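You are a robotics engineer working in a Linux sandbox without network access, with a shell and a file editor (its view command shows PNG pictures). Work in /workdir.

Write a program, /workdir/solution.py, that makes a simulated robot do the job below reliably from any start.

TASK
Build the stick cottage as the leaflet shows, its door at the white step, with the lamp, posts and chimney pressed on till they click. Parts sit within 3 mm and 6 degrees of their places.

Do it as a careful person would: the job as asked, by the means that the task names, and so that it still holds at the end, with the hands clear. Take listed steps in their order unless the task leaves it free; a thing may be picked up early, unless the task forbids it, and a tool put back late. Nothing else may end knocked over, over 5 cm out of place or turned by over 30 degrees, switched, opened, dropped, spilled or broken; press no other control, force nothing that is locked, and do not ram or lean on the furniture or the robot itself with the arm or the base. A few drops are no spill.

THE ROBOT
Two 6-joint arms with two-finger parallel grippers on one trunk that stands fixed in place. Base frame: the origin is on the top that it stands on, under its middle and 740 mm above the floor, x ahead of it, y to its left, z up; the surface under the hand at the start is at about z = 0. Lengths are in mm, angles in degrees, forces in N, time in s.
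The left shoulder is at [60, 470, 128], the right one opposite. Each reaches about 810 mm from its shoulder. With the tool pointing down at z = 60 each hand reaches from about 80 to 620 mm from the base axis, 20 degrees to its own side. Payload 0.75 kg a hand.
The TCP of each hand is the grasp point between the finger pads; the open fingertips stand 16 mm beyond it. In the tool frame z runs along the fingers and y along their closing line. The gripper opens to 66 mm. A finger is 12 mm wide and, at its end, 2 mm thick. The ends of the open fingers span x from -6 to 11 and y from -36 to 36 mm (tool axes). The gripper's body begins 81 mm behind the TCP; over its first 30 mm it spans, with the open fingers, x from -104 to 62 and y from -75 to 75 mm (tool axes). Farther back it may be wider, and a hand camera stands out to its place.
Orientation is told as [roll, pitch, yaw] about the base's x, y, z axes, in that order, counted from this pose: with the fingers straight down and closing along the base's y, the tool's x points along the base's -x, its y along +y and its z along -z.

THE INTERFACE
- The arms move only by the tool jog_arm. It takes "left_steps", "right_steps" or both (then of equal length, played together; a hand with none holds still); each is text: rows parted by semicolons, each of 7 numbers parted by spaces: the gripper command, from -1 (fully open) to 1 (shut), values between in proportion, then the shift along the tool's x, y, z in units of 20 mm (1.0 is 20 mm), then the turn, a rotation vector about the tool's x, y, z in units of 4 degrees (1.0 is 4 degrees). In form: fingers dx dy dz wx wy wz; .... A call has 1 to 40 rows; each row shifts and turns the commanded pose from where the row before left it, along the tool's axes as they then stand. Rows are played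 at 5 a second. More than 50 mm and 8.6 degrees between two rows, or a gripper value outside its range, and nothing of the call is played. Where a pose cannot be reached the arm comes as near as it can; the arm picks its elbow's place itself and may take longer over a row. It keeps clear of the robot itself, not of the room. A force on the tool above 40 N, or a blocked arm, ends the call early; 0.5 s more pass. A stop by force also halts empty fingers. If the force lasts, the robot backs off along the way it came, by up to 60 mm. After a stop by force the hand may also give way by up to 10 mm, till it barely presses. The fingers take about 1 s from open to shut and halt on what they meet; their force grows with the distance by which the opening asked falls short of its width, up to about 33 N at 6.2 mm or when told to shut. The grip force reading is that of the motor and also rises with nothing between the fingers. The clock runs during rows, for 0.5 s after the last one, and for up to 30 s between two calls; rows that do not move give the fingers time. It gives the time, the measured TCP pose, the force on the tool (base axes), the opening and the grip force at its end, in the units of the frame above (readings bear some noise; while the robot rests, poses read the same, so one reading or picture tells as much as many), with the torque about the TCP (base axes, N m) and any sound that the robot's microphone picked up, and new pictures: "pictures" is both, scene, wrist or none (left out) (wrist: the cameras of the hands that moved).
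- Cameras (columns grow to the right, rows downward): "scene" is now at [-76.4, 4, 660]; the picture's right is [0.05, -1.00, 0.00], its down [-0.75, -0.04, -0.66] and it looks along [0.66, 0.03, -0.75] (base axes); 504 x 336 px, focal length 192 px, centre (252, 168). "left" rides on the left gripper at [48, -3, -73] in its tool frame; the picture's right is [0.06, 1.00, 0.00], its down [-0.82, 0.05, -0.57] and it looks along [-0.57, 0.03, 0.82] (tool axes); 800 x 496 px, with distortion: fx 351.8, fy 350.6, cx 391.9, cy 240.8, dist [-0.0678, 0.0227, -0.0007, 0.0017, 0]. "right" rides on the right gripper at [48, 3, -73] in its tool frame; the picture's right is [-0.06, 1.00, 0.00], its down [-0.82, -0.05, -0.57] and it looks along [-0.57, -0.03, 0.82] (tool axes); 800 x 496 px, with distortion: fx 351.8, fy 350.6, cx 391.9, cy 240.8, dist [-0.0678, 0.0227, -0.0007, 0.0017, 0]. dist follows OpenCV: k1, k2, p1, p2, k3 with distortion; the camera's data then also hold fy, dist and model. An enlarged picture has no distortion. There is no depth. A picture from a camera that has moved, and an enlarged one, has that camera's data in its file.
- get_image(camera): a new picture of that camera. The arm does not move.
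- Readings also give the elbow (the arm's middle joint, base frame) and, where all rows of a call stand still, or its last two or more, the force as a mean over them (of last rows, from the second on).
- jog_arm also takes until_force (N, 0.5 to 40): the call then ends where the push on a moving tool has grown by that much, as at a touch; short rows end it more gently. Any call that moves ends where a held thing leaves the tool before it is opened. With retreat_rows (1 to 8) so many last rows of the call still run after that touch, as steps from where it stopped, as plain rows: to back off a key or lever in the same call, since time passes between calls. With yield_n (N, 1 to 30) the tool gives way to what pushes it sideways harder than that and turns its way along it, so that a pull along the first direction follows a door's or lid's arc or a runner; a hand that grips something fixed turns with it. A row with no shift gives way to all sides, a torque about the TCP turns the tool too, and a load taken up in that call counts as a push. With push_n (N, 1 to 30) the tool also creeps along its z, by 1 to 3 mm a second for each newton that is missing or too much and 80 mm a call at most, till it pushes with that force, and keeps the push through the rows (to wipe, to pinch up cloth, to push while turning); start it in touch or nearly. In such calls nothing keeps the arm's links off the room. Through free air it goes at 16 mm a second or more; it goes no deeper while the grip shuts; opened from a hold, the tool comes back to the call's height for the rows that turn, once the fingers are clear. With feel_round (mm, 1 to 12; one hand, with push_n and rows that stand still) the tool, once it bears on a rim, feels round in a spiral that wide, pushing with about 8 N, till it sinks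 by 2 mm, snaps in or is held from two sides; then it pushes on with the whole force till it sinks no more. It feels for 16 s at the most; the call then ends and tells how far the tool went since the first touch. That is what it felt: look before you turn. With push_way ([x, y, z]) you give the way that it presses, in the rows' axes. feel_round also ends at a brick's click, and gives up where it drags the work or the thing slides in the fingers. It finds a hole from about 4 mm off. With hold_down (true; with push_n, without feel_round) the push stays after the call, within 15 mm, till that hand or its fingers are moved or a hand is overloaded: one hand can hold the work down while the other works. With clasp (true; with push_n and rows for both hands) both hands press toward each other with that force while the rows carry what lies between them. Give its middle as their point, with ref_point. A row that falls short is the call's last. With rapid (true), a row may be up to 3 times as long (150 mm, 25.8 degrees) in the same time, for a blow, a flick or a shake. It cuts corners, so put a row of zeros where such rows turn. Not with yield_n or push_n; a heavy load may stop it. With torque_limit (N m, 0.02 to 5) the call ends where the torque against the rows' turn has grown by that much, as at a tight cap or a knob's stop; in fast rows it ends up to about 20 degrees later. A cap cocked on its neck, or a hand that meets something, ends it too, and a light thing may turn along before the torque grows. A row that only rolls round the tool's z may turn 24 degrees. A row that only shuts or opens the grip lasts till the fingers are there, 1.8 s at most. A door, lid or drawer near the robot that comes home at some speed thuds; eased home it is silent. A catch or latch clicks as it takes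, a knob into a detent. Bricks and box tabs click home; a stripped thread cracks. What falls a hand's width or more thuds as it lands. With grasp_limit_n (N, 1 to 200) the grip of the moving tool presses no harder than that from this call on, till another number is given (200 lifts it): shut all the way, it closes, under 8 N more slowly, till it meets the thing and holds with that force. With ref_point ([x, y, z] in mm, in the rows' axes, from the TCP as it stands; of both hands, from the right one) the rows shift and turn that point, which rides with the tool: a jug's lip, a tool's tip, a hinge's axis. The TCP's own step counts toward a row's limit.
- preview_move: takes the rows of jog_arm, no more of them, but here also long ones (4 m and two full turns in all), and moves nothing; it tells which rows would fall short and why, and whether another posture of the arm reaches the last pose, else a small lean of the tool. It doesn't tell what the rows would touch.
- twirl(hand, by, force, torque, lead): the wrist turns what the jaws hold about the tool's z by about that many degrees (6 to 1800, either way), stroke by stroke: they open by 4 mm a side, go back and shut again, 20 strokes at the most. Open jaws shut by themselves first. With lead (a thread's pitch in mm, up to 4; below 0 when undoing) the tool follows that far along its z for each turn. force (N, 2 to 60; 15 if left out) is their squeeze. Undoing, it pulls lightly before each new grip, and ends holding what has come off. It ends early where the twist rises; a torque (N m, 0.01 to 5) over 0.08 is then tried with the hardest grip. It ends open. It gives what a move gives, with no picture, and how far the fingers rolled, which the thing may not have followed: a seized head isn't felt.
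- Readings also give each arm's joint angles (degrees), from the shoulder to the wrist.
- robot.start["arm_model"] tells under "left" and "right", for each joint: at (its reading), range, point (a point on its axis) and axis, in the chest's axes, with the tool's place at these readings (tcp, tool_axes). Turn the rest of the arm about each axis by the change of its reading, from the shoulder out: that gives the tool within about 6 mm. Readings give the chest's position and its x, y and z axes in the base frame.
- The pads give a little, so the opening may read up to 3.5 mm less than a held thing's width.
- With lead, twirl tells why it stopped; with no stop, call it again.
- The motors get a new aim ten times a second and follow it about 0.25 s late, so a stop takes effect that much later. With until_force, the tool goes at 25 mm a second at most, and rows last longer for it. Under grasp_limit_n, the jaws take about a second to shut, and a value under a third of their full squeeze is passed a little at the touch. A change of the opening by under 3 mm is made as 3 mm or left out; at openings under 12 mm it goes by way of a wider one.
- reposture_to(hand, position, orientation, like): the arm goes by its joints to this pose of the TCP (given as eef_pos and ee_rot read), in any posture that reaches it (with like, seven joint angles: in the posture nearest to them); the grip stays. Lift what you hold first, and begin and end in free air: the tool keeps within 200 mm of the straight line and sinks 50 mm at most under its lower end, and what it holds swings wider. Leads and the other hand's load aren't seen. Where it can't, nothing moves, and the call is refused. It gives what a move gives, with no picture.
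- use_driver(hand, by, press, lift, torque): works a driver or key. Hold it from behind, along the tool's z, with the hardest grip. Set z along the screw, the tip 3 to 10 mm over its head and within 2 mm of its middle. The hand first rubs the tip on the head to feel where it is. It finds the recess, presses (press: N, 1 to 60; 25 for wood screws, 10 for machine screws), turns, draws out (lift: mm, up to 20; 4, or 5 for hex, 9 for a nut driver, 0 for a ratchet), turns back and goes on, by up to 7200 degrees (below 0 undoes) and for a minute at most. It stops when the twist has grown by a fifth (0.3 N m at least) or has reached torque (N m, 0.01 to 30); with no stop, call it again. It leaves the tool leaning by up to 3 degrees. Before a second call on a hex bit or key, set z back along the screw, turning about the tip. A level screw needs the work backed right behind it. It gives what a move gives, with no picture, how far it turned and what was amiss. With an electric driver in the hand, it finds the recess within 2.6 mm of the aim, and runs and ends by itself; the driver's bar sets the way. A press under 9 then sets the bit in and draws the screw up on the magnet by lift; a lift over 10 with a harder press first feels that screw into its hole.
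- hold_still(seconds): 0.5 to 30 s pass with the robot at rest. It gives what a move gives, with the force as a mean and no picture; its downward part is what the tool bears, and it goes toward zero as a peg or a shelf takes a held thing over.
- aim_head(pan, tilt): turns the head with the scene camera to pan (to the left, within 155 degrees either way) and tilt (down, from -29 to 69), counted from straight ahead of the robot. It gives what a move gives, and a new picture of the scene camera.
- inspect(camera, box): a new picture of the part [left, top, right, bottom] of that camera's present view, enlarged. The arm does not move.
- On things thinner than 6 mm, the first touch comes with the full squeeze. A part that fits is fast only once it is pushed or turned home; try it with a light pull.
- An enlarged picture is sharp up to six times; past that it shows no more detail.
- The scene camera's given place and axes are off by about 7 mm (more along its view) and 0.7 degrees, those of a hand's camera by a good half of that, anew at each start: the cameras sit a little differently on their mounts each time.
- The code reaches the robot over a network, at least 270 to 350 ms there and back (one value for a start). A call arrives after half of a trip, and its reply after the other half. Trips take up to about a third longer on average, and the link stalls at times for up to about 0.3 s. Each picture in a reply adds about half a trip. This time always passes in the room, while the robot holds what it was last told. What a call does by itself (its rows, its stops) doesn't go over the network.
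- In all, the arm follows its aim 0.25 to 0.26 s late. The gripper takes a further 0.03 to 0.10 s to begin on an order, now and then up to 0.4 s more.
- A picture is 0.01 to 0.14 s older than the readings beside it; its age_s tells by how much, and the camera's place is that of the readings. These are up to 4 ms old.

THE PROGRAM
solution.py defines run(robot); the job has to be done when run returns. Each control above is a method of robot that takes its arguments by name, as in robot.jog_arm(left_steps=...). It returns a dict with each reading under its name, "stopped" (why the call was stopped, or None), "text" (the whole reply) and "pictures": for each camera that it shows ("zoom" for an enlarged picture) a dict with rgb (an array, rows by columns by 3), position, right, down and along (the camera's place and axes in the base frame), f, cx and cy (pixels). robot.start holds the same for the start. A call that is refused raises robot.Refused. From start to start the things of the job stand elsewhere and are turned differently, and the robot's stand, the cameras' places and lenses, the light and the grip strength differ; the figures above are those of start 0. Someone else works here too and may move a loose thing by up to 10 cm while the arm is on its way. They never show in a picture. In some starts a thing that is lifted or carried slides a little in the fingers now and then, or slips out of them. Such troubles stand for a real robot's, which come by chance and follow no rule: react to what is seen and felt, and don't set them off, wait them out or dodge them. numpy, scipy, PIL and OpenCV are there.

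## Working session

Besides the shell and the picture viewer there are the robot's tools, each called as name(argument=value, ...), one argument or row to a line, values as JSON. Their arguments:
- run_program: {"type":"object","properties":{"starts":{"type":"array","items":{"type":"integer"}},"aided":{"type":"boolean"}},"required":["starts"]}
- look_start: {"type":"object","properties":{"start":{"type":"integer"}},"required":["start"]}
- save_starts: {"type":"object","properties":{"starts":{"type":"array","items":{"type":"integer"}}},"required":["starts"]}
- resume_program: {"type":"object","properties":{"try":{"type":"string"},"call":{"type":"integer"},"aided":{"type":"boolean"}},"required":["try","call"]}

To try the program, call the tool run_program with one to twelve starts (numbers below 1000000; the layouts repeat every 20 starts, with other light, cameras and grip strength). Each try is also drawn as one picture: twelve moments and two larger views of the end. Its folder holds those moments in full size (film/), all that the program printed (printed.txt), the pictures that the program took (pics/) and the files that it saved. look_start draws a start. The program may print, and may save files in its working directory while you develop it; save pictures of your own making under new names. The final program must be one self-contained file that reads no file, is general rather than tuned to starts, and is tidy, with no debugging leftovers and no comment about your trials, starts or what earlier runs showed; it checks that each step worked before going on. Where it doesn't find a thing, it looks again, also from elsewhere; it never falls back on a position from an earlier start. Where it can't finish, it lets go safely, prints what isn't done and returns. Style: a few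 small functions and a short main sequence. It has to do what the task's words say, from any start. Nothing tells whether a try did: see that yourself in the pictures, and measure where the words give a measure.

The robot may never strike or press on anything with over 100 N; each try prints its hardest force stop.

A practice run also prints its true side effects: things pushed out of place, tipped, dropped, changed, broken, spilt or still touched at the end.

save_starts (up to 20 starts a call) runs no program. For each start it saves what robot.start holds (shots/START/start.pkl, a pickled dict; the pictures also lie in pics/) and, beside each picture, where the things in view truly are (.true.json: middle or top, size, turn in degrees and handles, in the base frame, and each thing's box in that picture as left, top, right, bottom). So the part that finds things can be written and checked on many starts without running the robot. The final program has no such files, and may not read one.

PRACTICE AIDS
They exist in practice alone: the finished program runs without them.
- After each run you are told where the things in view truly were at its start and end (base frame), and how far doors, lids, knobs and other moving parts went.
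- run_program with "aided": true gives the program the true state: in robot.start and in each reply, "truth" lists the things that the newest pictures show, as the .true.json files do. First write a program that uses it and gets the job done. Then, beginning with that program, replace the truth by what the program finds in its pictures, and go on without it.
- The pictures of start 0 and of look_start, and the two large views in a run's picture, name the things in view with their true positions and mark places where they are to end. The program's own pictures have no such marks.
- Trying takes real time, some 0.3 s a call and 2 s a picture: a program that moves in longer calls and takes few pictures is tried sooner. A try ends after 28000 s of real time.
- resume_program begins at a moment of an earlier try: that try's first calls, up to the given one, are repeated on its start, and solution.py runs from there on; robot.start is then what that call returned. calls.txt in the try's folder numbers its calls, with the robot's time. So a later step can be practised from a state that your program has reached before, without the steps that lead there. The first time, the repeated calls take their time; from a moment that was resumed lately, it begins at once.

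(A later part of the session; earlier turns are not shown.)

```bash
cd /workdir; cat dev/p2_shapes.py dev/p3_vision.py
```

```text
# ---------------------------------------------------------------- shapes

def block(x0, x1, y0, y1, z0, z1):
    return [[(x0, y0, z), (x1, y0, z), (x1, y1, z), (x0, y1, z)] for z in (z0, z1)]


def square(width, z0, z1, x=0, y=0):
    return block(x - width / 2, x + width / 2, y - width / 2, y + width / 2, z0, z1)


def drum(*rims):
    angles = np.radians(np.arange(0, 360, 12))
    return [[(r * np.cos(a), r * np.sin(a), z) for a in angles] for r, z in rims]


class Shape:
    """Convex solids, each spanned by two rims, with points spread along their edges. Smooth ones show no edges."""

    def __init__(self, *solids, smooth=(), spacing=2.5):
        self.solids = solids = [np.array(s, float) for s in solids]
        hulls = [ConvexHull(np.reshape(s, (-1, 3))) for s in (*solids, *smooth)]
        self.corners = np.vstack([hull.points for hull in hulls])
        self.planes = [np.unique(hull.equations.round(5), axis=0) for hull in hulls]
        edges = [(a, b) for s in solids for rim in s for a, b in zip(rim, np.roll(rim, 1, 0))]
        edges += [pair for s in solids if s.shape[1] <= 4 for pair in zip(*s)]
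        points, tangents = [], []
        for a, b in edges:
            count = int(np.ceil(norm(b - a) / spacing))
            points += [a + (b - a) * (i + 0.5) / count for i in range(count)]
            tangents += [(b - a) / norm(b - a)] * count
        self.points, self.tangents = np.array(points), np.array(tangents)

    def hides(self, pose, eye, points, margin=-0.2):
        """Which lines of sight from the eye to the points pass through the shape, grown by margin."""
        eye, points = moved(inv(pose), eye), moved(inv(pose), points)
        hidden = np.zeros(len(points), bool)
        for planes in self.planes:
            rate = (points - eye) @ planes[:, :3].T + 1e-9
            cross = (margin - planes[:, 3] - planes[:, :3] @ eye) / rate
            enter, leave = np.where(rate < 0, cross, 0).max(1), np.where(rate > 0, cross, 1).min(1)
            hidden |= (0 < enter) & (enter < np.minimum(leave, 1))
        return hidden

    def gap(self, pose, points):
        """About how far the nearest of the points is from the shape; below zero inside it."""
        points = moved(inv(pose), points)
        return min((points @ planes[:, :3].T + planes[:, 3]).max(1).min() for planes in self.planes)


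BOARD_HALF, BOARD_TOP = np.array([150, 370]), 19
GRID_PITCH, GRID_PHASE = 20, np.array([0, 10])
POST_RACKS = [(45, 125), (-45, 125), (45, 180), (-45, 180)]
WALL_RACKS = [(62, 305), (-55, 245), (62, -315), (-55, -315)]
RACKS = Shape(*[square(27, 19, 31, x, y) for x, y in POST_RACKS],
              *[block(x - 46, x + 46, y - 7.5, y + 7.5, 19, 31) for x, y in WALL_RACKS])
PLOT = Shape(square(132.2, 0, 13.8), block(-65.2, -50.1, -16, 16, 13.8, 17.6), spacing=4)
LAMP = Shape(drum((20.2, 0), (20.2, 15.3)), smooth=[drum((17.3, 15.3), (11, 23.5))])
POST = Shape(square(16, 0.4, 9.6), square(8, 9.6, 79.3),
             *[square(5.5, 9.6, 79.3, x, y) for x in (-5.2, 5.2) for y in (-5.2, 5.2)])
WALL = Shape(block(-40.4, 40.4, -2, 2, 0, 70))
CHIMNEY = Shape(square(17.9, 0.2, 26), square(20.6, 26, 30), spacing=1.5)
ROOF = Shape(*[[[(side * 56.8, y, 9.5), (side * 55.7, y, 7.9), (0, y, 45), (0, y, 47.4)] for y in (-56.8, 56.8)]
               for side in (-1, 1)],
             [[(-52.5, y, 9.3), (52.5, y, 9.3), (0, y, 45.4)] for y in (-52.9, 52.9)],
             block(-3, 3, -19, 55.3, 41, 61), square(24, 35, 51, 0, -31), square(7.1, 51, 60, 0, -31))


# ---------------------------------------------------------------- vision

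class View:
    """A picture with its lens; pose is the camera's place in the board's frame once that is known."""

    def __init__(self, picture, pose=None):
        self.rgb = np.asarray(picture["rgb"], np.float32)
        self.focal = picture["f"]
        self.lens = np.array([[self.focal, 0, picture["cx"]],
                              [0, picture.get("fy", self.focal), picture["cy"]], [0, 0, 1]], float)
        self.dist = np.array(picture.get("dist", np.zeros(5)), float)
        axes = np.array([picture["right"], picture["down"], picture["along"]]).T
        self.read = frame(Rotation.from_matrix(axes).as_matrix(), picture["position"])
        self.pose = self.read if pose is None else pose
        red, _, blue = cv2.split(cv2.GaussianBlur(self.rgb, (0, 0), 1.5))
        blueness = np.where(red < 200, np.log((blue + 8) / (red + 8)), -1)
        self.warmth = np.percentile(blueness, 98.5) - blueness
        self.blue = self.warmth < 0.15
        soft = cv2.GaussianBlur(np.sqrt(self.rgb + 10), (0, 0), 0.8)
        self.slopes = [cv2.Scharr(soft, -1, *axis) / 32 for axis in ((1, 0), (0, 1))]

    def pixels(self, points):
        """Where points of the board's frame show; those out of view lie far off the picture."""
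        p = moved(inv(self.pose), points)
        x, y = np.clip(p[:, :2] / np.maximum(p[:, 2:], 1e-3), -1.6, 1.6).T
        k1, k2, p1, p2, k3 = self.dist
        r = x * x + y * y
        gain = 1 + r * (k1 + r * (k2 + r * k3))
        bent = np.c_[x * gain + 2 * p1 * x * y + p2 * (r + 2 * x * x), y * gain + p1 * (r + 2 * y * y) + 2 * p2 * x * y]
        return bent * np.diag(self.lens)[:2] + self.lens[:2, 2]

    def rays(self, pixels):
        """Lines of sight in the camera's axes."""
        flat = cv2.undistortPointsIter(np.asarray(pixels, float).reshape(-1, 1, 2), self.lens, self.dist,
                                       None, None, (cv2.TERM_CRITERIA_COUNT, 12, 0)).reshape(-1, 2)
        return np.c_[flat, np.ones(len(flat))]

    def on_level(self, pixels, z):
        """The points at height z that show at these pixels."""
        ways = self.rays(pixels) @ self.pose[:3, :3].T
        return self.pose[:3, 3] + ways * (z - self.pose[2, 3]) / np.minimum(ways[:, 2:], -1e-3)

    def samples(self, spacing):
        """Points at the board's height that show at evenly spread pixels, and how far their colour is from its blue."""
        rows, columns = np.mgrid[:self.rgb.shape[0]:spacing, :self.rgb.shape[1]:spacing].reshape(2, -1)
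        return self.on_level(np.c_[columns, rows], BOARD_TOP), self.warmth[rows, columns]

    def inside(self, pixels, border=4):
        return ((pixels > border) & (pixels < np.array(self.rgb.shape[1::-1]) - 1 - border)).all(1)


def grid_pieces(view):
    """Pieces of the printed grid: rays to their points, the piece of each point, and the board axis
    that it runs along."""
    width = 1.4
    x = np.arange(-6, 7)
    bell = np.exp(-x * x / 2 / width ** 2) / (width * np.sqrt(2 * np.pi))
    kernels = [bell, bell * x / width ** 2, bell * (x * x - bell @ (x * x)) / width ** 4]
    grey = np.log(view.rgb.mean(2) + 10)
    gx, gy, xx, yy, xy = [cv2.sepFilter2D(grey, -1, kernels[i], kernels[j])
                          for i, j in ((1, 0), (0, 1), (2, 0), (0, 2), (1, 1))]
    unevenness = np.hypot((xx - yy) / 2, xy)
    ridge = np.maximum(unevenness - (xx + yy) / 2, 1e-9)
    angle = np.arctan2(2 * xy, xx - yy) / 2
    offset = (gy * np.cos(angle) - gx * np.sin(angle)) / ridge
    board = cv2.erode(view.blue.astype(np.uint8), np.ones((7, 7)), borderValue=0) > 0
    if board.sum() < 3000:
        return None
    line = board & (abs(offset) < 0.55) & (ridge > 0.4 * np.percentile(ridge[board], 95)) & (unevenness > 0.35 * ridge)
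    rows, columns = np.nonzero(line)
    tangent = np.c_[np.cos(angle[line]), np.sin(angle[line])]
    pixels = np.c_[columns, rows] + tangent[:, ::-1] * [-1, 1] * offset[line][:, None]
    rays = view.rays(pixels)
    normals = np.cross(rays, view.rays(pixels + tangent)) @ view.pose[:3, :3].T
    along = (abs(normals[:, 1]) < abs(normals[:, 0])).astype(int)
    piece = np.zeros(len(rays), int)
    for axis in (0, 1):
        spots = rows[along == axis], columns[along == axis]
        mask = np.zeros(line.shape, np.uint8)
        mask[spots] = 1
        piece[along == axis] = 2 * cv2.connectedComponents(cv2.dilate(mask, np.ones((2, 2))))[1][spots] + axis
    long = np.bincount(piece)[piece] >= 10
    return (rays[long], np.unique(piece[long], return_inverse=True)[1], along[long]) if long.sum() > 200 else None


def lock_on_grid(pose, rays, piece, along):
    """A rough camera pose, up to whole cells: its turn from the lines' directions, its height from their
    spacing and its place from their phase."""
    pose = pose.copy()
    moments = np.zeros((piece.max() + 1, 3, 3))
    np.add.at(moments, piece, rays[:, :, None] * rays[:, None, :])
    spread, axes = np.linalg.eigh(moments)
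    ways = np.eye(3)[along[np.unique(piece, return_index=True)[1]]]
    trust = np.minimum(spread[:, 1] / np.percentile(spread[:, 1], 80), 1)
    for scale in (0.2, 0.15, 0.1, 0.07, 0.05, 0.03, 0.03, 0.02, 0.02):
        normals = axes[:, :, 0] @ pose[:3, :3].T
        miss, slope = (normals * ways).sum(1), np.cross(normals, ways)
        weighted = slope.T * trust / (1 + (miss / scale) ** 2) ** 2
        turn = np.linalg.solve(weighted @ slope + 1e-3 * np.eye(3), -weighted @ miss)
        pose[:3, :3] = Rotation.from_rotvec(turn).as_matrix() @ pose[:3, :3]
    some = slice(None, None, len(rays) // 500 + 1)
    heights = (pose[2, 3] - BOARD_TOP) * np.linspace(0.85, 1.15, 61)
    found = []
    for tilt in np.mgrid[-3:4, -2:3].reshape(2, -1).T * 0.8:
        tilted = shifted(pose, np.r_[0, 0, 0, tilt, 0])
        sights = rays[some] @ tilted[:3, :3].T
        spots = (sights * np.eye(3)[1 - along[some]]).sum(1) / -sights[:, 2]
        waves = np.exp(2j * np.pi / GRID_PITCH * heights[:, None] * spots) @ np.eye(2)[1 - along[some]]
        peak = abs(waves).sum(1).argmax()
        tilted[2, 3] = BOARD_TOP + heights[peak]
        tilted[:2, 3] += wrapped(GRID_PHASE - np.angle(waves[peak]) / 2 / np.pi * GRID_PITCH - pose[:2, 3])
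        found.append((tilted, abs(waves[peak]).sum()))
    return best(found)[0]


def wrapped(length):
    return (length + GRID_PITCH / 2) % GRID_PITCH - GRID_PITCH / 2


def settle_on_grid(pose, rays, along, focal):
    """The camera pose near this one that puts the points on the grid, the share of them that it does, and
    its covariance (mm and degrees, in the board's axes)."""
    across = np.eye(3)[1 - along]
    for scale in (5, 4, 3, 2, 1.5, 1, 1, 0.7, 0.7, 0.7):
        sights = rays @ pose[:3, :3].T
        depth = (BOARD_TOP - pose[2, 3]) / sights[:, 2]
        spots = sights * depth[:, None]
        slope = across - np.outer((sights * across).sum(1) / sights[:, 2], [0, 0, 1])
        in_pixels = focal / depth / norm(slope, axis=1)
        miss = wrapped(((spots + pose[:3, 3]) * across).sum(1) - GRID_PHASE[1 - along]) * in_pixels
        slope = np.c_[slope, np.radians(np.cross(spots, slope))] * in_pixels[:, None]
        weighted = slope.T / (1 + (miss / scale) ** 2) ** 2
        spread = inv(weighted @ slope + 1e-3 * np.eye(6))
        pose = shifted(pose, -spread @ weighted @ miss)
    share = min(np.mean(abs(miss[along == axis]) < 1) if (along == axis).sum() > 40 else 0 for axis in (0, 1))
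    return pose, share, 10 * spread


def cover(eye, spots, things, margin=0):
    """Which lines of sight these things, grown by margin, stand in."""
    return np.any([shape.hides(pose, eye, spots, margin) for shape, pose in things], axis=0)


def right_cell(view, things):
    """The shift by whole cells after which the blue in the picture lies where the board should be bare."""
    spots, warmth = view.samples(14)

    def wrongly_blue(shift):
        bare = spots[warmth < 0.15] + shift
        return np.sum((abs(bare[:, :2]) > BOARD_HALF).any(1) | cover(view.pose[:3, 3] + shift, bare, things)) + norm(shift) / 5

    return min((np.array([i, j, 0]) * GRID_PITCH for i in range(-2, 3) for j in range(-2, 3)), key=wrongly_blue)


def locate(view, things=None):
    """Corrects the camera's pose by the grid and gives its covariance, or None if the grid isn't made out.
    With things to go by, the pose may be some cells off beforehand."""
    pieces = grid_pieces(view)
    if pieces is None:
        return None
    rays, _, along = pieces
    pose, share, spread = settle_on_grid(view.pose, rays, along, view.focal)
    if things or share < 0.8:
        pose, share, spread = settle_on_grid(lock_on_grid(view.pose, *pieces), rays, along, view.focal)
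    view.share = share  #dbg
    if share < 0.8 or norm(step(view.pose, pose)[3:]) > 12:
        return None
    view.pose = pose
    if things:
        view.pose = at(*right_cell(view, things)) @ pose
    return spread


def enlarge(robot, camera, view, centre, radius):
    """An enlarged picture of the surroundings of a point, from the camera that took this view."""
    half = radius * view.focal / norm(centre - view.pose[:3, 3])
    size = np.array(view.rgb.shape[1::-1])
    half = np.minimum(half * size / size[1], size / 2)
    middle = np.clip(view.pixels([centre])[0], half, size - half)
    box = [int(edge) for edge in (*(middle - half), *(middle + half))]
    return View(robot.inspect(camera=camera, box=box)["pictures"]["zoom"], view.pose)


def edge_marks(view, shape, pose, pivot, others, reach):
    """For each visible edge point: how it moves across its edge (pixels per mm and degree about the pivot),
    and the offsets and strengths of the picture's edges that lie within reach (mm) of it."""
    points, eye = moved(pose, shape.points), view.pose[:3, 3]
    pixels = view.pixels(points)
    tangent = view.pixels(moved(pose, shape.points + shape.tangents)) - pixels
    scale = view.focal / norm(points - eye, axis=1)
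    seen = view.inside(pixels) & (norm(tangent, axis=1) > 0.12 * scale) & ~shape.hides(pose, eye, points)
    for other, place in others:
        seen &= ~other.hides(place, eye, points)
    if not seen.any():
        return np.zeros((0, 6)), np.zeros((0, 6)), np.zeros((0, 6))
    points, pixels, tangent = points[seen], pixels[seen], tangent[seen] / norm(tangent[seen], axis=1)[:, None]
    normal = tangent[:, ::-1] * [-1, 1]
    slope = np.array([((view.pixels(moved(pivot @ twist(0.1 * unit) @ inv(pivot), points)) - pixels) * normal).sum(1) / 0.1
                      for unit in np.eye(6)]).T
    span = int(np.clip(reach * scale[seen].mean(), 5, 40))
    path = (pixels[:, None] + np.arange(-span, span + 1)[:, None] * normal[:, None]).astype(np.float32)
    gx, gy = [cv2.remap(s, path[..., 0], path[..., 1], cv2.INTER_LINEAR) for s in view.slopes]
    across, lengthwise = [norm(gx * d[:, :1, None] + gy * d[:, 1:, None], axis=2) for d in (normal, tangent)]
    before, here, after = across[:, :-2], across[:, 1:-1], across[:, 2:]
    strength = np.maximum(here - 1.5 * lengthwise[:, 1:-1] - 0.05, 0) * ((here > before) & (here >= after))
    offset = np.arange(1 - span, span) + (before - after) / np.minimum(2 * (before - 2 * here + after), -1e-6)
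    strongest = np.argsort(-strength, axis=1)[:, :6]
    strength = np.take_along_axis(strength, strongest, 1)
    return slope, np.take_along_axis(offset, strongest, 1).clip(-span, span), strength / (strength + 0.4)


def fit(shape, pose, doubt, views, others=(), pivot=np.eye(4)):
    """Fits the shape's edges to the views. doubt is how far it may lie from pose (mm and degrees, along the
    axes of pivot, a frame on the shape). Gives the pose, and the share of its edges that were found there."""
    doubt, change, share = np.array(doubt, float), np.zeros(6), 0
    first = pose
    for tries, widths in ((80, (5, 3.5, 2.5, 1.8, 1.3, 1, 1)), (1, (1.5, 1, 0.8, 0.8)), (1, (1, 0.7, 0.7))):
        reach = 2 + (tries > 1) * 2 * (doubt[:3].max() + doubt[3:].max() / 2)
        marks = [edge_marks(view, shape, pose, pose @ pivot, others, reach) for view in views]
        slope, offset, strength = map(np.vstack, zip(*marks))
        if len(slope) < 12:
            return first, 0
        trials = np.random.default_rng(0).normal(size=(tries, 6)) * doubt * np.linspace(0, 1.3, tries)[:, None]
        for width in widths:
            match = strength * np.exp(-0.5 * ((offset - (trials @ slope.T)[..., None]) / width) ** 2)
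            total = match.sum(2) + 0.08
            weighted = slope.T * (match.sum(2) / total)[:, None] * 0.3 / width ** 2
            pull = ((match * offset).sum(2) / total) @ slope * 0.3 / width ** 2 - change / doubt ** 2
            trials = np.linalg.solve(weighted @ slope + np.diag(doubt ** -2), pull[..., None])[..., 0]
        winner = (0.3 * np.log(total).sum(1) - 0.5 * (((trials + change) / doubt) ** 2).sum(1)).argmax()
        change, share = change + trials[winner], np.mean(total[winner] > 0.2)
        pose = pose @ pivot @ twist(trials[winner]) @ inv(pivot)
    return pose, share


def best(fits):
    """Of poses with their scores, the pair that scores highest."""
    return max(fits, key=lambda each: each[1], default=(None, 0))


def evidence(view, others, spacing):
    """Spots on the board with 1 where something that is none of the others hides it, and -1 where it is bare."""
    spots, warmth = view.samples(spacing)
    unknown = (abs(spots[:, :2]) < BOARD_HALF - 4).all(1) & ~cover(view.pose[:3, 3], spots, others, 2.5)
    return spots, np.where(warmth < 0.15, -1, unknown & (warmth > 0.42))


def misfit(view, shape, pose, others):
    """The share of the picture around the shape that doesn't go with its outline."""
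    spots, sign = evidence(view, others, 5)
    inner, outer, near = [shape.hides(pose, view.pose[:3, 3], spots, margin) for margin in (-1.5, 1.5, 8)]
    return np.sum(inner & (sign < 0) | near & ~outer & (sign > 0)) / max(np.sum(near & (sign != 0)), 1)


def search(view, shape, poses, others):
    """Slides the shape's outline in each of the poses over what the others don't account for. Gives the poses
    shifted to where they cover most of it."""
    spacing = 2
    spots, sign = evidence(view, others, spacing)
    size = -(-np.array(view.rgb.shape[:2]) // spacing)
    found = []
    for pose in poses:
        for _ in range(2):
            outline = shape.hides(pose, view.pose[:3, 3], spots).reshape(size).astype(np.float32)
            match = fftconvolve(sign.reshape(size), outline[::-1, ::-1])
            shift = (np.unravel_index(match.argmax(), match.shape) - size + 1)[::-1] * spacing
            middle = moved(pose, shape.corners.mean(0))
            pose = at(*view.on_level(view.pixels([middle]) + shift, middle[2])[0] - middle) @ pose
        found.append((pose, match.max()))
    return [pose for pose, score in found if score > max(0.85 * best(found)[1], 10)]
```

```bash
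cd /workdir; cat dev/p4_hand.py dev/hooks.py
```

```text
# ---------------------------------------------------------------- arms

JOINTS = [0, 1, 3, 4, 5, 6]
SAG = np.array([0, 0.8, 0.6, 0, 0, 0])
STIFFNESS = np.array([80, 265, 227, 45, 60, 14])
FIRST_DOUBT = np.r_[2, 0.7, 0.7, 3, 3, 3, 15, 15, 2, 0.3, 0.3, 0.5, 1.5, 1.5, 1.5, 0.3, 0.3, 0.3]
DOWN = frame(np.diag([-1, 1, -1]))
TIP = at(3.3, 0, 16.4)
WIDE = 66


class Trouble(Exception):
    """The job can't go on."""


class Setback(Trouble):
    """Something isn't where it was thought to be; a new look may help."""


def finger_solids(opening, length):
    t, w = length / 37.5, opening / 2
    rims = (-5, 5, w, w + 1.5, 0), (-5 - 12 * t, 5 + 7.6 * t, w + 3 * t, w + 1.5 + 15.8 * t, -length)
    return [[[(x0, side * y0, z), (x1, side * y0, z), (x1, side * y1, z), (x0, side * y1, z)] for x0, x1, y0, y1, z in rims]
            for side in (-1, 1)]


@cache
def gripper(opening):
    """Fingers, slides, body and camera, in the frame of the point between the fingertips."""
    slides = [block(-30, 23, side * (opening / 2 + 3), side * (opening / 2 + 33), -98, -55) for side in (-1, 1)]
    return Shape(*finger_solids(opening, 60), *slides, block(-107, 59, -75, 75, -130, -98), block(30, 65, -22, 22, -120, -94), spacing=5)


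class Chain:
    """The kinematics of one arm, up to the point between the fingertips, in the base frame."""

    def __init__(self, model, chest):
        self.zero, self.range, self.point, self.axis = [np.array(model[key], float)[JOINTS]
                                                        for key in ("at", "range", "point", "axis")]
        self.point += chest
        self.axis /= norm(self.axis, axis=1)[:, None]
        axes = Rotation.from_matrix(np.transpose(model["tool_axes"])).as_matrix()
        self.tip = frame(axes, np.add(model["tcp"], chest)) @ TIP

    def forward(self, angles):
        """The pose, and how it changes with each joint."""
        pose, axes, points = np.eye(4), [], []
        turns = Rotation.from_rotvec(self.axis * (angles - self.zero)[:, None], degrees=True).as_matrix()
        for axis, point, turn in zip(self.axis, self.point, turns):
            axes.append(pose[:3, :3] @ axis)
            points.append(moved(pose, point))
            pose = pose @ frame(turn, point - turn @ point)
        pose = pose @ self.tip
        return pose, np.radians(np.c_[np.cross(axes, pose[:3, 3] - points), axes].T)

    def solve(self, goal, angles):
        """The joint angles near these that reach the goal, or None."""
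        for _ in range(25):
            pose, slope = self.forward(angles)
            miss = np.r_[goal[:3, 3] - pose[:3, 3], Rotation.from_matrix(goal[:3, :3] @ pose[:3, :3].T).as_rotvec()]
            change = np.linalg.lstsq(slope, miss, rcond=None)[0]
            angles = (angles + change / max(1, abs(change).max() / 30)).clip(*self.range.T)
            if abs(change).max() < 0.01:
                return angles
        return None


def eased(count):
    t = np.arange(1, count + 1) / count
    return t - np.sin(2 * np.pi * t) / 4 / np.pi


def rows_for(way, mm, degrees):
    return int(np.ceil(max(norm(way[:3]) / mm, norm(way[3:]) / degrees, 0.01)))


class Hand:
    """One arm with its camera. Its pose is that of the fingertips, in the board's frame. The errors of its
    joint readings, of the board's place and of the gripper's (six each) are learnt from every picture of the grid."""

    def __init__(self, robot, name, base, landmarks):
        self.robot, self.name, self.base, self.landmarks = robot, name, base, landmarks
        self.chain = Chain(robot.start["arm_model"][name], robot.start["chest position"])
        self.opening, self.heading, self.aim = WIDE, np.zeros(6), None
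        self.other, self.load, self.snaps, self.pops = None, None, 0, 0
        self.errors, self.doubt, self.sightings = np.zeros(18), np.diag(FIRST_DOUBT ** 2), []
        self.note(robot.start)
        self.view = View(robot.start["pictures"][name])
        self.view.pose = inv(self.read) @ self.view.read
        shape = Shape(*finger_solids(WIDE, 37.5))
        fingers, _ = best(fit(shape, at(*shift), [3, 3, 3, 0.3, 0.3, 0.3], [self.view]) for shift in product((-5, 0, 5), repeat=3))
        self.eye = inv(fingers) @ self.view.pose

    def note(self, reply):
        self.reply, self.width = reply, reply[self.name + "_gripper_width"]
        turn = Rotation.from_euler("xyz", reply[self.name + "_ee_rot"], degrees=True).as_matrix()
        self.read = frame(turn, reply[self.name + "_eef_pos"]) @ DOWN @ TIP
        joints = np.array(reply[self.name + "_joint angles"])[JOINTS]
        finer = self.chain.solve(self.read, joints)
        self.angles = joints if finer is None else finer

    @property
    def pose(self):
        return self.pose_at(self.angles)

    @property
    def slack(self):
        """How far friction lets each joint trail its aim."""
        reach = norm(self.read[:2, 3] - self.chain.point[1, :2])
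        return np.array([0.28, 0.0014 * reach, 0.001 * reach, 0.13, 0.18, 0.26])

    def pose_at(self, angles, more_error=0):
        errors = self.errors + more_error
        return twist(errors[6:12]) @ self.base @ self.chain.forward(angles + errors[:6])[0] @ twist(errors[12:])

    def angles_for(self, pose, near=None):
        """The joint angles for a pose, near the given ones or else in the usual posture. None if out of reach."""
        pose = inv(twist(self.errors[6:12]) @ self.base) @ pose @ inv(twist(self.errors[12:]))
        if near is None:
            x, y = pose[:2, 3] - self.chain.point[1, :2]
            waist, yaw = np.degrees([np.arctan2(y, x), np.arctan2(-pose[1, 0], -pose[0, 0])]) * self.chain.axis[0, 2]
            near = np.array([waist, 20, 70, 0, 90, (waist - yaw + 180) % 360 - 180])
        angles = self.chain.solve(pose, near + self.errors[:6])
        return None if angles is None else angles - self.errors[:6]

    def elbow_at(self, pose):
        """How far the elbow is bent with the hand at this pose; below zero if the arm doesn't reach it well."""
        angles = self.angles_for(pose)
        return -1 if angles is None or abs(angles[5]) > 150 or abs(angles[4]) < 15 else angles[2]

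    def raised(self, angles, z):
        """The joint angles with the fingertips taken up to z; at full stretch the shoulder alone does that."""
        pose = self.pose_at(angles)
        rise = max(z - pose[2, 3], 0)
        upright = self.angles_for(at(z=rise) @ pose, angles)
        if upright is not None and upright[2] > 30:
            return upright
        return angles - np.eye(6)[1] * rise / abs(self.chain.forward(angles)[1][2, 1])

    def look(self):
        """A picture of the hand's camera. While its place may be half a cell off, the landmarks tell the cell."""
        camera = self.pose @ self.eye
        slope = np.array([apart(camera, self.pose_at(self.angles, 0.01 * unit) @ self.eye) for unit in np.eye(18)]).T / 0.01
        unsure = np.diag(slope @ self.doubt @ slope.T)[:2].max() > 2 ** 2
        self.view = View(self.robot.get_image(camera=self.name)["pictures"][self.name], camera)
        spread = locate(self.view, self.landmarks() if unsure else None)
        if spread is None: print('      no grid', self.name)  #dbg
        if spread is not None:
            miss, seen = apart(camera, self.view.pose), self.view.pose  #dbg
            self.sightings.insert(0, (self.angles, self.view.pose, slope, inv(spread + np.diag([0.1] * 3 + [0.03] * 3) ** 2)))
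            self.learn()
            if unsure or norm(miss[:3]) > 1.5: print('      look', self.name, unsure, miss, apart(self.pose @ self.eye, seen))  #dbg
        self.view.pose = self.pose @ self.eye
        return self.view

    def learn(self):
        """Fits the errors to the camera's places so far. Old ones count for less, and odd ones for little."""
        for _ in range(6):
            normal, pull = np.diag(FIRST_DOUBT ** -2), -self.errors / FIRST_DOUBT ** 2
            for age, (angles, seen, slope, weight) in enumerate(self.sightings):
                miss = apart(self.pose_at(angles) @ self.eye, seen)
                weighted = slope.T @ weight / (1 + miss @ weight @ miss / 30) / (1 + age)
                normal, pull = normal + weighted @ slope, pull + weighted @ miss
            self.doubt = inv(normal)
            self.errors = self.errors + self.doubt @ pull
            if pull @ self.doubt @ pull < 1:
                break

    def play(self, steps):
        rows = [np.r_[1 - 2 * self.opening / WIDE, s[:3] / 20, s[3:] / 4] for s in steps]
        text = "; ".join(" ".join(f"{value:.5f}" for value in row) for row in rows)
        reply = self.robot.jog_arm(**{self.name + "_steps": text})
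        self.note(reply)
        self.other.note(reply)
        self.snaps += reply["text"].count("snap")
        self.pops += reply["text"].count("pop")
        if reply['stopped'] or 'heard' in reply['text']: print('      !!', reply['time'], reply['stopped'], [l for l in reply['text'].split('\n') if 'heard' in l], 'w', self.width)  #dbg

    def grip(self, opening):
        self.opening = opening
        self.play([np.zeros(6)] * 3)

    def drive(self, aims):
        """Plays the changes between these aims of the joints. False if it was stopped."""
        poses = [self.chain.forward(aim - SAG)[0] @ inv(TIP) for aim in aims]
        self.aim, steps = aims[-1], []
        for start, end in zip(poses, poses[1:]):
            way = step(start, end)
            count = rows_for(way, 45, 8)
            steps += [step(twist(way * i / count), twist(way * (i + 1) / count)) for i in range(count)]
        steps += [np.zeros(6)] * 2
        for first in range(0, len(steps), 40):
            self.play(steps[first:first + 40])
            if self.reply["stopped"]:
                return False
        return True

    def follow(self, path):
        """Moves through these joint angles. A joint that turns is led by its slack; one that doesn't is eased,
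        or it would creep."""
        slack = self.slack
        turned, aims = self.angles, [self.angles + slack * self.heading]
        self.heading = self.heading * (abs(np.array(path) - turned).max(0) > 0.06)
        for angles in path:
            moving = abs(angles - turned) > 0.06
            self.heading, turned = np.where(moving, np.sign(angles - turned), self.heading), np.where(moving, angles, turned)
            aims.append(angles + slack * self.heading)
        if not self.drive(aims):
            raise Setback(f"the {self.name} arm was stopped on its way")

    def swing(self, *stops):
        """Moves by the joints through these angles."""
        path = [self.angles]
        for end in stops:
            start = path[-1]
            path += [start + (end - start) * t for t in eased(rows_for(step(self.pose_at(start), self.pose_at(end)), 25, 5))]
        self.follow(path[1:])

    def path(self, poses):
        path = [self.angles]
        for pose in poses:
            path.append(self.angles_for(pose, path[-1]))
            if path[-1] is None:
                raise Trouble(f"the {self.name} arm does not reach that far")
        return path[1:]

    def go(self, *goals, pace):
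        """Moves along straight lines, by about pace mm or degrees a row."""
        poses = [self.pose]
        for goal in goals:
            start, way = poses[-1], step(poses[-1], goal)
            poses += [start @ twist(way * t) for t in eased(rows_for(way, pace, pace))]
        self.follow(self.path(poses[1:]))

    def come_in(self, goal, way):
        """Backs off and eases in to the goal along way, every joint from the side that it will go on from.
        Friction then leaves the same error each time, which a second call takes out."""
        end, back = self.path([goal, at(*-12 * np.array(way)) @ goal])
        back = back - end
        aside = np.where(back > 0.3, 0.7, -0.7)
        out = [self.angles + back / 2, end + back + aside / 2, end + back + aside, end + back + aside]
        self.follow(out + [end + back * t ** 1.6 + aside * max(1.25 * t - 0.25, 0) ** 1.6 for t in np.linspace(0.9, 0, 10)])

    def press(self, force, point):
        """Bends the joints' springs so that a point of the hand pushes straight down with this force (N).
        The push is short; a long one would let things creep sideways."""
        pose, slope = self.chain.forward(self.angles + self.errors[:6])
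        sink = -(slope[:3] + np.cross(slope[3:].T, pose[:3, :3] @ point).T)[2]
        bend = force * np.degrees(np.degrees(sink) / 1000 / STIFFNESS)
        shoulder = np.eye(6)[1] * self.slack * np.sign(bend)
        self.heading = np.zeros(6)
        self.drive([self.aim, *(self.angles + shoulder + bend * share for share in (0.3, 0.7, 1, 1, 1, 0.4)), self.angles])


# ---------------------------------------------------------------- dev hooks
import pickle
np.set_printoptions(precision=2, suppress=True, linewidth=200)
LOG = []
def overlay(view,items,others=(),scale=1,crop=None,size=None):
    I=cv2.resize(view.rgb.astype(np.uint8),None,fx=scale,fy=scale,interpolation=cv2.INTER_CUBIC); allp=[]
    for (shape,pose),col in zip(items,[(0,255,0),(255,0,255),(0,255,255),(255,255,0)]*6):
        P=moved(pose,shape.points); eye=view.pose[:3,3]; ok=~shape.hides(pose,eye,P)
        for o,pl in others: ok&=~o.hides(pl,eye,P)
        px=view.pixels(P); ok&=view.inside(px); allp.append(px[ok])
        for u in px[ok]: cv2.circle(I,tuple(int(round(x)) for x in ((u+.5)*scale-.5)*16),int(14*max(1,scale/2.5)),col,-1,cv2.LINE_AA,4)
    if crop and len(allp[0]):
        lo,hi=allp[0].min(0),allp[0].max(0); c=(lo+hi)/2*scale; r=max(hi-lo)*scale/2+crop*scale
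        I=cv2.getRectSubPix(I,(int(2*r),int(2*r)),tuple(float(x) for x in c))
    if size: I=cv2.resize(I,(size,int(size*I.shape[0]/I.shape[1])),interpolation=cv2.INTER_AREA)
    return I
def snap(name,I): cv2.imwrite(name+'.png',I[...,::-1])
def six(p): return step(np.eye(4),p)
def state(tag,h):
    r=h.reply; extra=[l for l in r['text'].split('\n') if not l.startswith(('left_','right_','time','chest','head')) and 'joints allow' not in l]
    print(f"{tag} t={r['time']} {six(h.pose)[:3]} rot {six(h.pose@inv(DOWN))[3:]} F {r[h.name+'_contact_force']} w {h.width} g {r[h.name+'_grasp_force']} elbow {h.angles[2]:.0f}",r['stopped'] or '',' | '.join(extra)[:300])
VERBOSE = False
COUNT = [0]
def keep(name, views, items, others=()):
    COUNT[0] += 1
    I = [overlay(v, items, others) for v in views]
    I = [cv2.resize(i, (int(i.shape[1] * 496 / i.shape[0]), 496)) for i in I]
    cv2.imwrite(f'k{COUNT[0]:03d}_{name.replace(" ", "_")}.jpg', np.hstack(I)[..., ::-1], [1, 88])
def dump(name, view, pose, others):
    COUNT[0] += 1
    d = {**view.__dict__, 'slopes': None, 'blue': None, 'rgb': view.rgb.astype(np.uint8)}
    pickle.dump((name, d, pose, [(s.solids, p) for s, p in others]), open(f'd{COUNT[0]:03d}_{name.replace(" ", "_")}.pkl', 'wb'))
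def truth(site, keys):
    T = site.robot.get_image(camera='scene').get('truth', [])
    print('  truth', [(t['name'], t['centre'], t['yaw'], t['tilt']) for t in T if any(k in t['name'] for k in keys)])
def pack(view):
    return {**{k: view.__dict__[k] for k in ('focal', 'lens', 'dist', 'pose')}, 'rgb': cv2.imencode('.jpg', view.rgb.astype(np.uint8), [1, 96])[1]}
SETS = []
def collect(tag, site, part, views):
    SETS.append(dict(tag=tag, name=part.name, views=[pack(v) for v in views], pose=part.pose, base=part.base.name, plot=site.plot.pose,
                     parts=[(p.name, p.pose) for p in site.parts], built=list(site.built), hands=[(h.name, round(h.width), h.pose) for h in site.hands.values()], grasp=part.grasp, hand=part.hand))
    if tag == 'final': pickle.dump(SETS, open('sets.pkl', 'wb'))
def unpack(d):
    pic = dict(rgb=cv2.imdecode(d['rgb'], 1), f=d['focal'], fy=d['lens'][1, 1], cx=d['lens'][0, 2], cy=d['lens'][1, 2], dist=d['dist'], right=[1, 0, 0], down=[0, 1, 0], along=[0, 0, 1], position=[0, 0, 0])
    return View(pic, d['pose'])
def save_state(site, tag):
    t = site.robot.hold_still(seconds=0.5)['time']
    print('  STATE', tag, t)
    pickle.dump(dict(time=t, parts={p.name: (p.pose, p.place, p.grasp, p.held) for p in site.parts}, built=list(site.built), scene=pack(site.scene),
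                     hands={n: {k: getattr(h, k) for k in ('errors', 'doubt', 'eye', 'base', 'heading', 'opening', 'snaps', 'pops', 'chain', 'name', 'sightings')} | {'chain': h.chain.__dict__} for n, h in site.hands.items()}),
                open(f'state_{tag.replace(" ", "_")}.pkl', 'wb'))
def load_state(robot, d):
    site = Site.__new__(Site); site.robot, site.parts, site.built = robot, kit(), []
    site.plot, *site.todo = site.parts
    for p in site.parts:
        if p.name in d['parts']: p.pose, p.place, p.grasp, p.held = d['parts'][p.name]
    for name, place in d['built']:
        p = next(p for p in site.todo if p.name == name); p.place = place; site.add(p)
    site.scene, site.hands, reply = unpack(d['scene']), {}, robot.hold_still(seconds=0.5)
    for n, v in d['hands'].items():
        h = site.hands[n] = Hand.__new__(Hand); h.sightings = []; h.__dict__.update(v); h.robot = robot; h.landmarks = site.things
        h.chain = Chain.__new__(Chain); h.chain.__dict__.update(v['chain']); h.note(reply); h.load = None
        if len(h.errors) == 9: h.errors = np.r_[h.errors, np.zeros(9)]; h.doubt = np.diag(FIRST_DOUBT / 3) ** 2
        h.aim = h.angles + h.slack * h.heading
    site.hands['left'].other, site.hands['right'].other = site.hands['right'], site.hands['left']
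    if site.todo and site.todo[0].held is not None: site.hands[site.todo[0].hand].load = site.todo[0]; site.todo[0].home = site.todo[0].pose
    for h in site.hands.values(): h.look()
    return site
def torques(h):
    slope = np.degrees(h.chain.forward(h.angles)[1])
    force, torque = h.reply[h.name + "_contact_force"], h.reply[h.name + "_torque"]
    torque = torque - np.cross(h.read[:3, :3] @ TIP[:3, 3] / 1000, force)
    return force @ slope[:3] / 1000 + torque @ slope[3:]
MOVES = []
_plain_play = Hand.play
def _logged_play(self, steps):
    _plain_play(self, steps)
    import sys
    f, names = sys._getframe(1), []
    while f and len(names) < 7: names.append(f.f_code.co_name); f = f.f_back
    MOVES.append((self.name, np.array(steps), self.angles, self.read, self.reply['stopped'], self.load.name if self.load else None, names, self.heading))
Hand.play = _logged_play
def save_moves(site):
    pickle.dump(dict(moves=MOVES, chains={n: h.chain.__dict__ for n, h in site.hands.items()}), open('moves.pkl', 'wb'))
    pickle.dump(SETS, open('sets.pkl', 'wb'))
```

```bash
cd /workdir; cat dev/p5_site.py
```

```text
# ---------------------------------------------------------------- the kit and the site

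class Kind:
    """How a kind of part is held and put in: the point and the width that the fingers take, how far their tips
    reach past it, the turn after which it looks the same, how deep it goes into its seat, the height under which
    the seat has surely caught it, and if it clicks."""

    def __init__(self, shape, point, width, reach, same, depth, caught, clicks=False, across=0):
        self.shape, self.width, self.depth, self.caught, self.clicks = shape, width, depth, caught, clicks
        self.turns, self.point, self.reach = range(0, 360, same), point, reach
        self.yaws = range(across, 360, min(same, 180))

    def grasp(self, yaw, lean):
        return at(*self.point, yaw) @ twist([0, 0, 0, 0, -lean, 0]) @ DOWN @ at(z=self.reach)


class Part:
    """pose is where it is, and home where it was taken from. place is where it goes, seen from the part that is
    its base. grasp is the planned pose of the fingertips on it, and held its pose as seen from them."""

    def __init__(self, name, kind, hand, start, base=None, place=None):
        self.name, self.kind, self.shape, self.hand = name, kind, kind.shape, hand
        self.pose, self.base, self.place = at(*start, BOARD_TOP), base, place
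        self.home = self.grasp = self.held = None

    @property
    def goal(self):
        return self.base.pose @ self.place


def kit():
    """The plot, and then the parts in the leaflet's order."""
    lamp = Kind(LAMP, (0, 0, 12.5), 40, 5, same=30, depth=5, caught=8, clicks=True)
    post = Kind(POST, (0, 0, 64), 16, 8, same=90, depth=10, caught=6.5, clicks=True)
    wall = Kind(WALL, (0, 0, 58), 4, 8, same=180, depth=70, caught=64)
    door = Kind(WALL, (0, 0, 58), 4, 8, same=360, depth=70, caught=64)
    cover = Kind(ROOF, (0, 5, 54), 6, 5, same=360, depth=7, caught=4.5, across=90)
    stack = Kind(CHIMNEY, (0, 0, 18), 18, 8, same=90, depth=9, caught=7, clicks=True)
    corners = {"back right": (45, -45), "front right": (-45, -45), "back left": (45, 45), "front left": (-45, 45)}
    plot = Part("plot", Kind(PLOT, None, 0, 0, same=360, depth=0, caught=0), None, (0, 0))
    roof = Part("roof", cover, "right", (45, -195), plot, at(0, 0, 75))
    return [plot,
            Part("lamp", lamp, "right", (-90, -150), plot, at(0, 0, 14)),
            *[Part(name + " post", post, "left", rack, plot, at(*corners[name], 4)) for name, rack in zip(corners, POST_RACKS)],
            Part("plain wall", wall, "left", WALL_RACKS[0], plot, at(45, 0, 14, -90)),
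            Part("left window wall", wall, "left", WALL_RACKS[1], plot, at(0, 45, 14)),
            Part("right window wall", wall, "right", WALL_RACKS[2], plot, at(0, -45, 14, 180)),
            Part("door wall", door, "right", WALL_RACKS[3], plot, at(-45, 0, 14, 90)),
            roof,
            Part("chimney", stack, "right", (-90, -235), roof, at(0, -31, 51))]


def find_board(scene):
    """The board's place in the base frame, roughly: the rectangle around the largest patch of blue."""
    patches = cv2.connectedComponents(cv2.dilate(scene.blue.astype(np.uint8), np.ones((15, 15))))[1] * scene.blue
    pixels = np.argwhere(patches == 1 + np.bincount(patches.ravel())[1:].argmax())[:, ::-1]
    middle, _, yaw = cv2.minAreaRect(scene.on_level(pixels, BOARD_TOP)[:, :2].astype(np.float32))
    return at(*middle, 0, (yaw + 45) % 90 - 45)


class Site:
    """What stands where on the board, and the cameras and hands around it."""

    def __init__(self, robot):
        self.robot, self.parts = robot, kit()
        self.plot, *self.todo = self.parts
        self.built = []  #dbg
        self.scene = View(robot.start["pictures"]["scene"])
        board = find_board(self.scene)
        self.scene.pose = inv(board) @ self.scene.read
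        self.hands = {name: Hand(robot, name, inv(board), self.things) for name in ("left", "right")}
        self.hands["left"].other, self.hands["right"].other = self.hands["right"], self.hands["left"]

    def survey(self):
        """Finds where the three cameras stand over the board."""
        for hand in self.hands.values():
            hand.look()
        for hand in self.hands.values():
            self.stand_by(hand)
        for radius in (150, 220, 110):
            closer = enlarge(self.robot, "scene", self.scene, self.plot.pose[:3, 3], radius)
            if locate(closer, self.things()) is not None:
                print('scene', radius, step(self.scene.pose, closer.pose))  #dbg
                self.scene.pose = closer.pose
                return
        raise Trouble("the board's grid is not made out")

    @property
    def clicks(self):
        """How many clicks have taken and not let go again."""
        return sum(hand.snaps - hand.pops for hand in self.hands.values())

    def things(self, but=None):
        return [(RACKS, at())] + [(part.shape, part.pose) for part in self.parts if part is not but]

    def grippers(self, but=None):
        return [(gripper(round(hand.width)), hand.pose) for hand in self.hands.values() if hand is not but]

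    def around(self, part):
        """All that may hide this part."""
        return self.things(part) + self.grippers()

    def gap(self, points, hand, part=None):
        """How far the points are from the board, the other hand and all things but this part."""
        return min(points[:, 2].min() - BOARD_TOP, *[shape.gap(pose, points) for shape, pose in self.things(part) + self.grippers(hand)])

    def travel(self, hand, goal):
        """Goes up, across and down to the goal, high enough to clear everything with what the hand holds."""
        points = gripper(round(hand.width)).points
        if hand.load:
            points = np.vstack([points, moved(hand.load.held, hand.load.shape.points)])
        end = hand.angles_for(goal)
        if end is None:
            raise Trouble(f"the {hand.name} arm does not reach that far")
        for z in range(90, 300, 8):
            across = np.linspace(hand.raised(hand.angles, z), hand.raised(end, z), 25)
            swept = (moved(hand.pose_at(angles), points) for angles in across)
            if all(each[:, 2].min() > 85 and self.gap(each, hand, hand.load) > 15 for each in swept):
                break
        if z > 290: print('      no clear way')  #dbg
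        hand.swing(across[0], across[-1], end)

    def stand_by(self, hand):
        """Parks a hand on its own side, from where its camera watches the plot."""
        side = 1 if hand.name == "left" else -1
        park = at(0, 280 * side, 190 if hand.load else 150, -90 * side) @ twist([0, 0, 0, 0, -20, 0]) @ DOWN
        if norm(step(hand.pose, park)) > 20:
            self.travel(hand, park)
            if hand.load:
                hand.load.pose = hand.pose @ hand.load.held
            else:
                hand.grip(WIDE)
            hand.look()

    def views(self, hand, centre):
        """Pictures of a point from the working hand, the other hand and the head."""
        hand.other.view.pose = hand.other.pose @ hand.other.eye
        return [hand.look(), enlarge(self.robot, hand.other.name, hand.other.view, centre, 95),
                enlarge(self.robot, "scene", self.scene, centre, 95)]

    def track(self, part, views):
        """Follows the plot or the roof, which slide at a touch."""
        fits = []
        for doubt in (2, 5, 8):
            fits.append(fit(part.shape, part.pose, [doubt, doubt, 0.01, 0.01, 0.01, 0.8 + doubt / 3], views, self.around(part)))
            if fits[-1][1] > 0.6:
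                break
        pose, share = best(fits)
        print('     plot', part.name, step(at(), pose)[[0, 1, 5]], len(fits), round(share, 2))  #dbg
        if share < 0.4:
            raise Setback(f"the {part.name} is not where it was")
        part.pose = level(pose, part.pose[2, 3])

    def spot(self, hand, part, doubt):
        """Measures a part that lies before the hand's camera."""
        view, others = hand.look(), self.around(part)
        pose, share = fit(part.shape, part.pose, [doubt, doubt, 0.3, 0.5, 0.5, doubt], [view], others)
        wrong = misfit(view, part.shape, pose, others)
        print('  seen', step(part.pose, pose), round(share, 2), round(wrong, 3))  #dbg
        if share < 0.4 or wrong > 0.05:
            raise Setback("it is not where it was")
        part.pose = pose
        collect('spot', self, part, [view])  #dbg

    def outlooks(self, hand, centre):
        """Wide pictures around a point: from the head, from the parked hand and from the hand above it."""
        self.stand_by(hand)
        yield enlarge(self.robot, "scene", self.scene, centre, 170)
        yield hand.look()
        self.travel(hand, at(*centre[:2] - [60, 0], 210) @ DOWN)
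        yield hand.look()

    def find(self, hand, part):
        """Looks for a part on the board around its last place."""
        home = level(part.pose, BOARD_TOP)
        turns = [home @ at(yaw=yaw) for yaw in range(0, part.kind.turns.step, 15)]
        for view in self.outlooks(hand, home[:3, 3]):
            views, others = [view, hand.look()], self.around(part)
            fits = [fit(part.shape, pose, [3, 3, 0.01, 0.01, 0.01, 5], views, others)
                    for pose in (home, *search(view, part.shape, turns, others))]
            print('  find', part.name, [(step(at(), p)[[0, 1, 5]], round(float(s), 2), round(float(misfit(view, part.shape, p, others)), 2)) for p, s in fits])  #dbg
            dump('find ' + part.name, view, home, others)  #dbg
            pose, share = best(each for each in fits if misfit(view, part.shape, each[0], others) < 0.1)
            if share > 0.45:
                part.pose = level(pose, BOARD_TOP)
                return
        raise Trouble(f"the {part.name} is not seen standing on the board")

    def add(self, part):
        """From now on the part moves with its base, unless it is to bear another."""
        self.todo.remove(part)
        self.built.append((part.name, part.place))  #dbg
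        if all(other.base is not part for other in self.todo):
            self.parts.remove(part)
            part.base.shape = Shape(*part.base.shape.solids, *[moved(part.place, solid) for solid in part.shape.solids])
```

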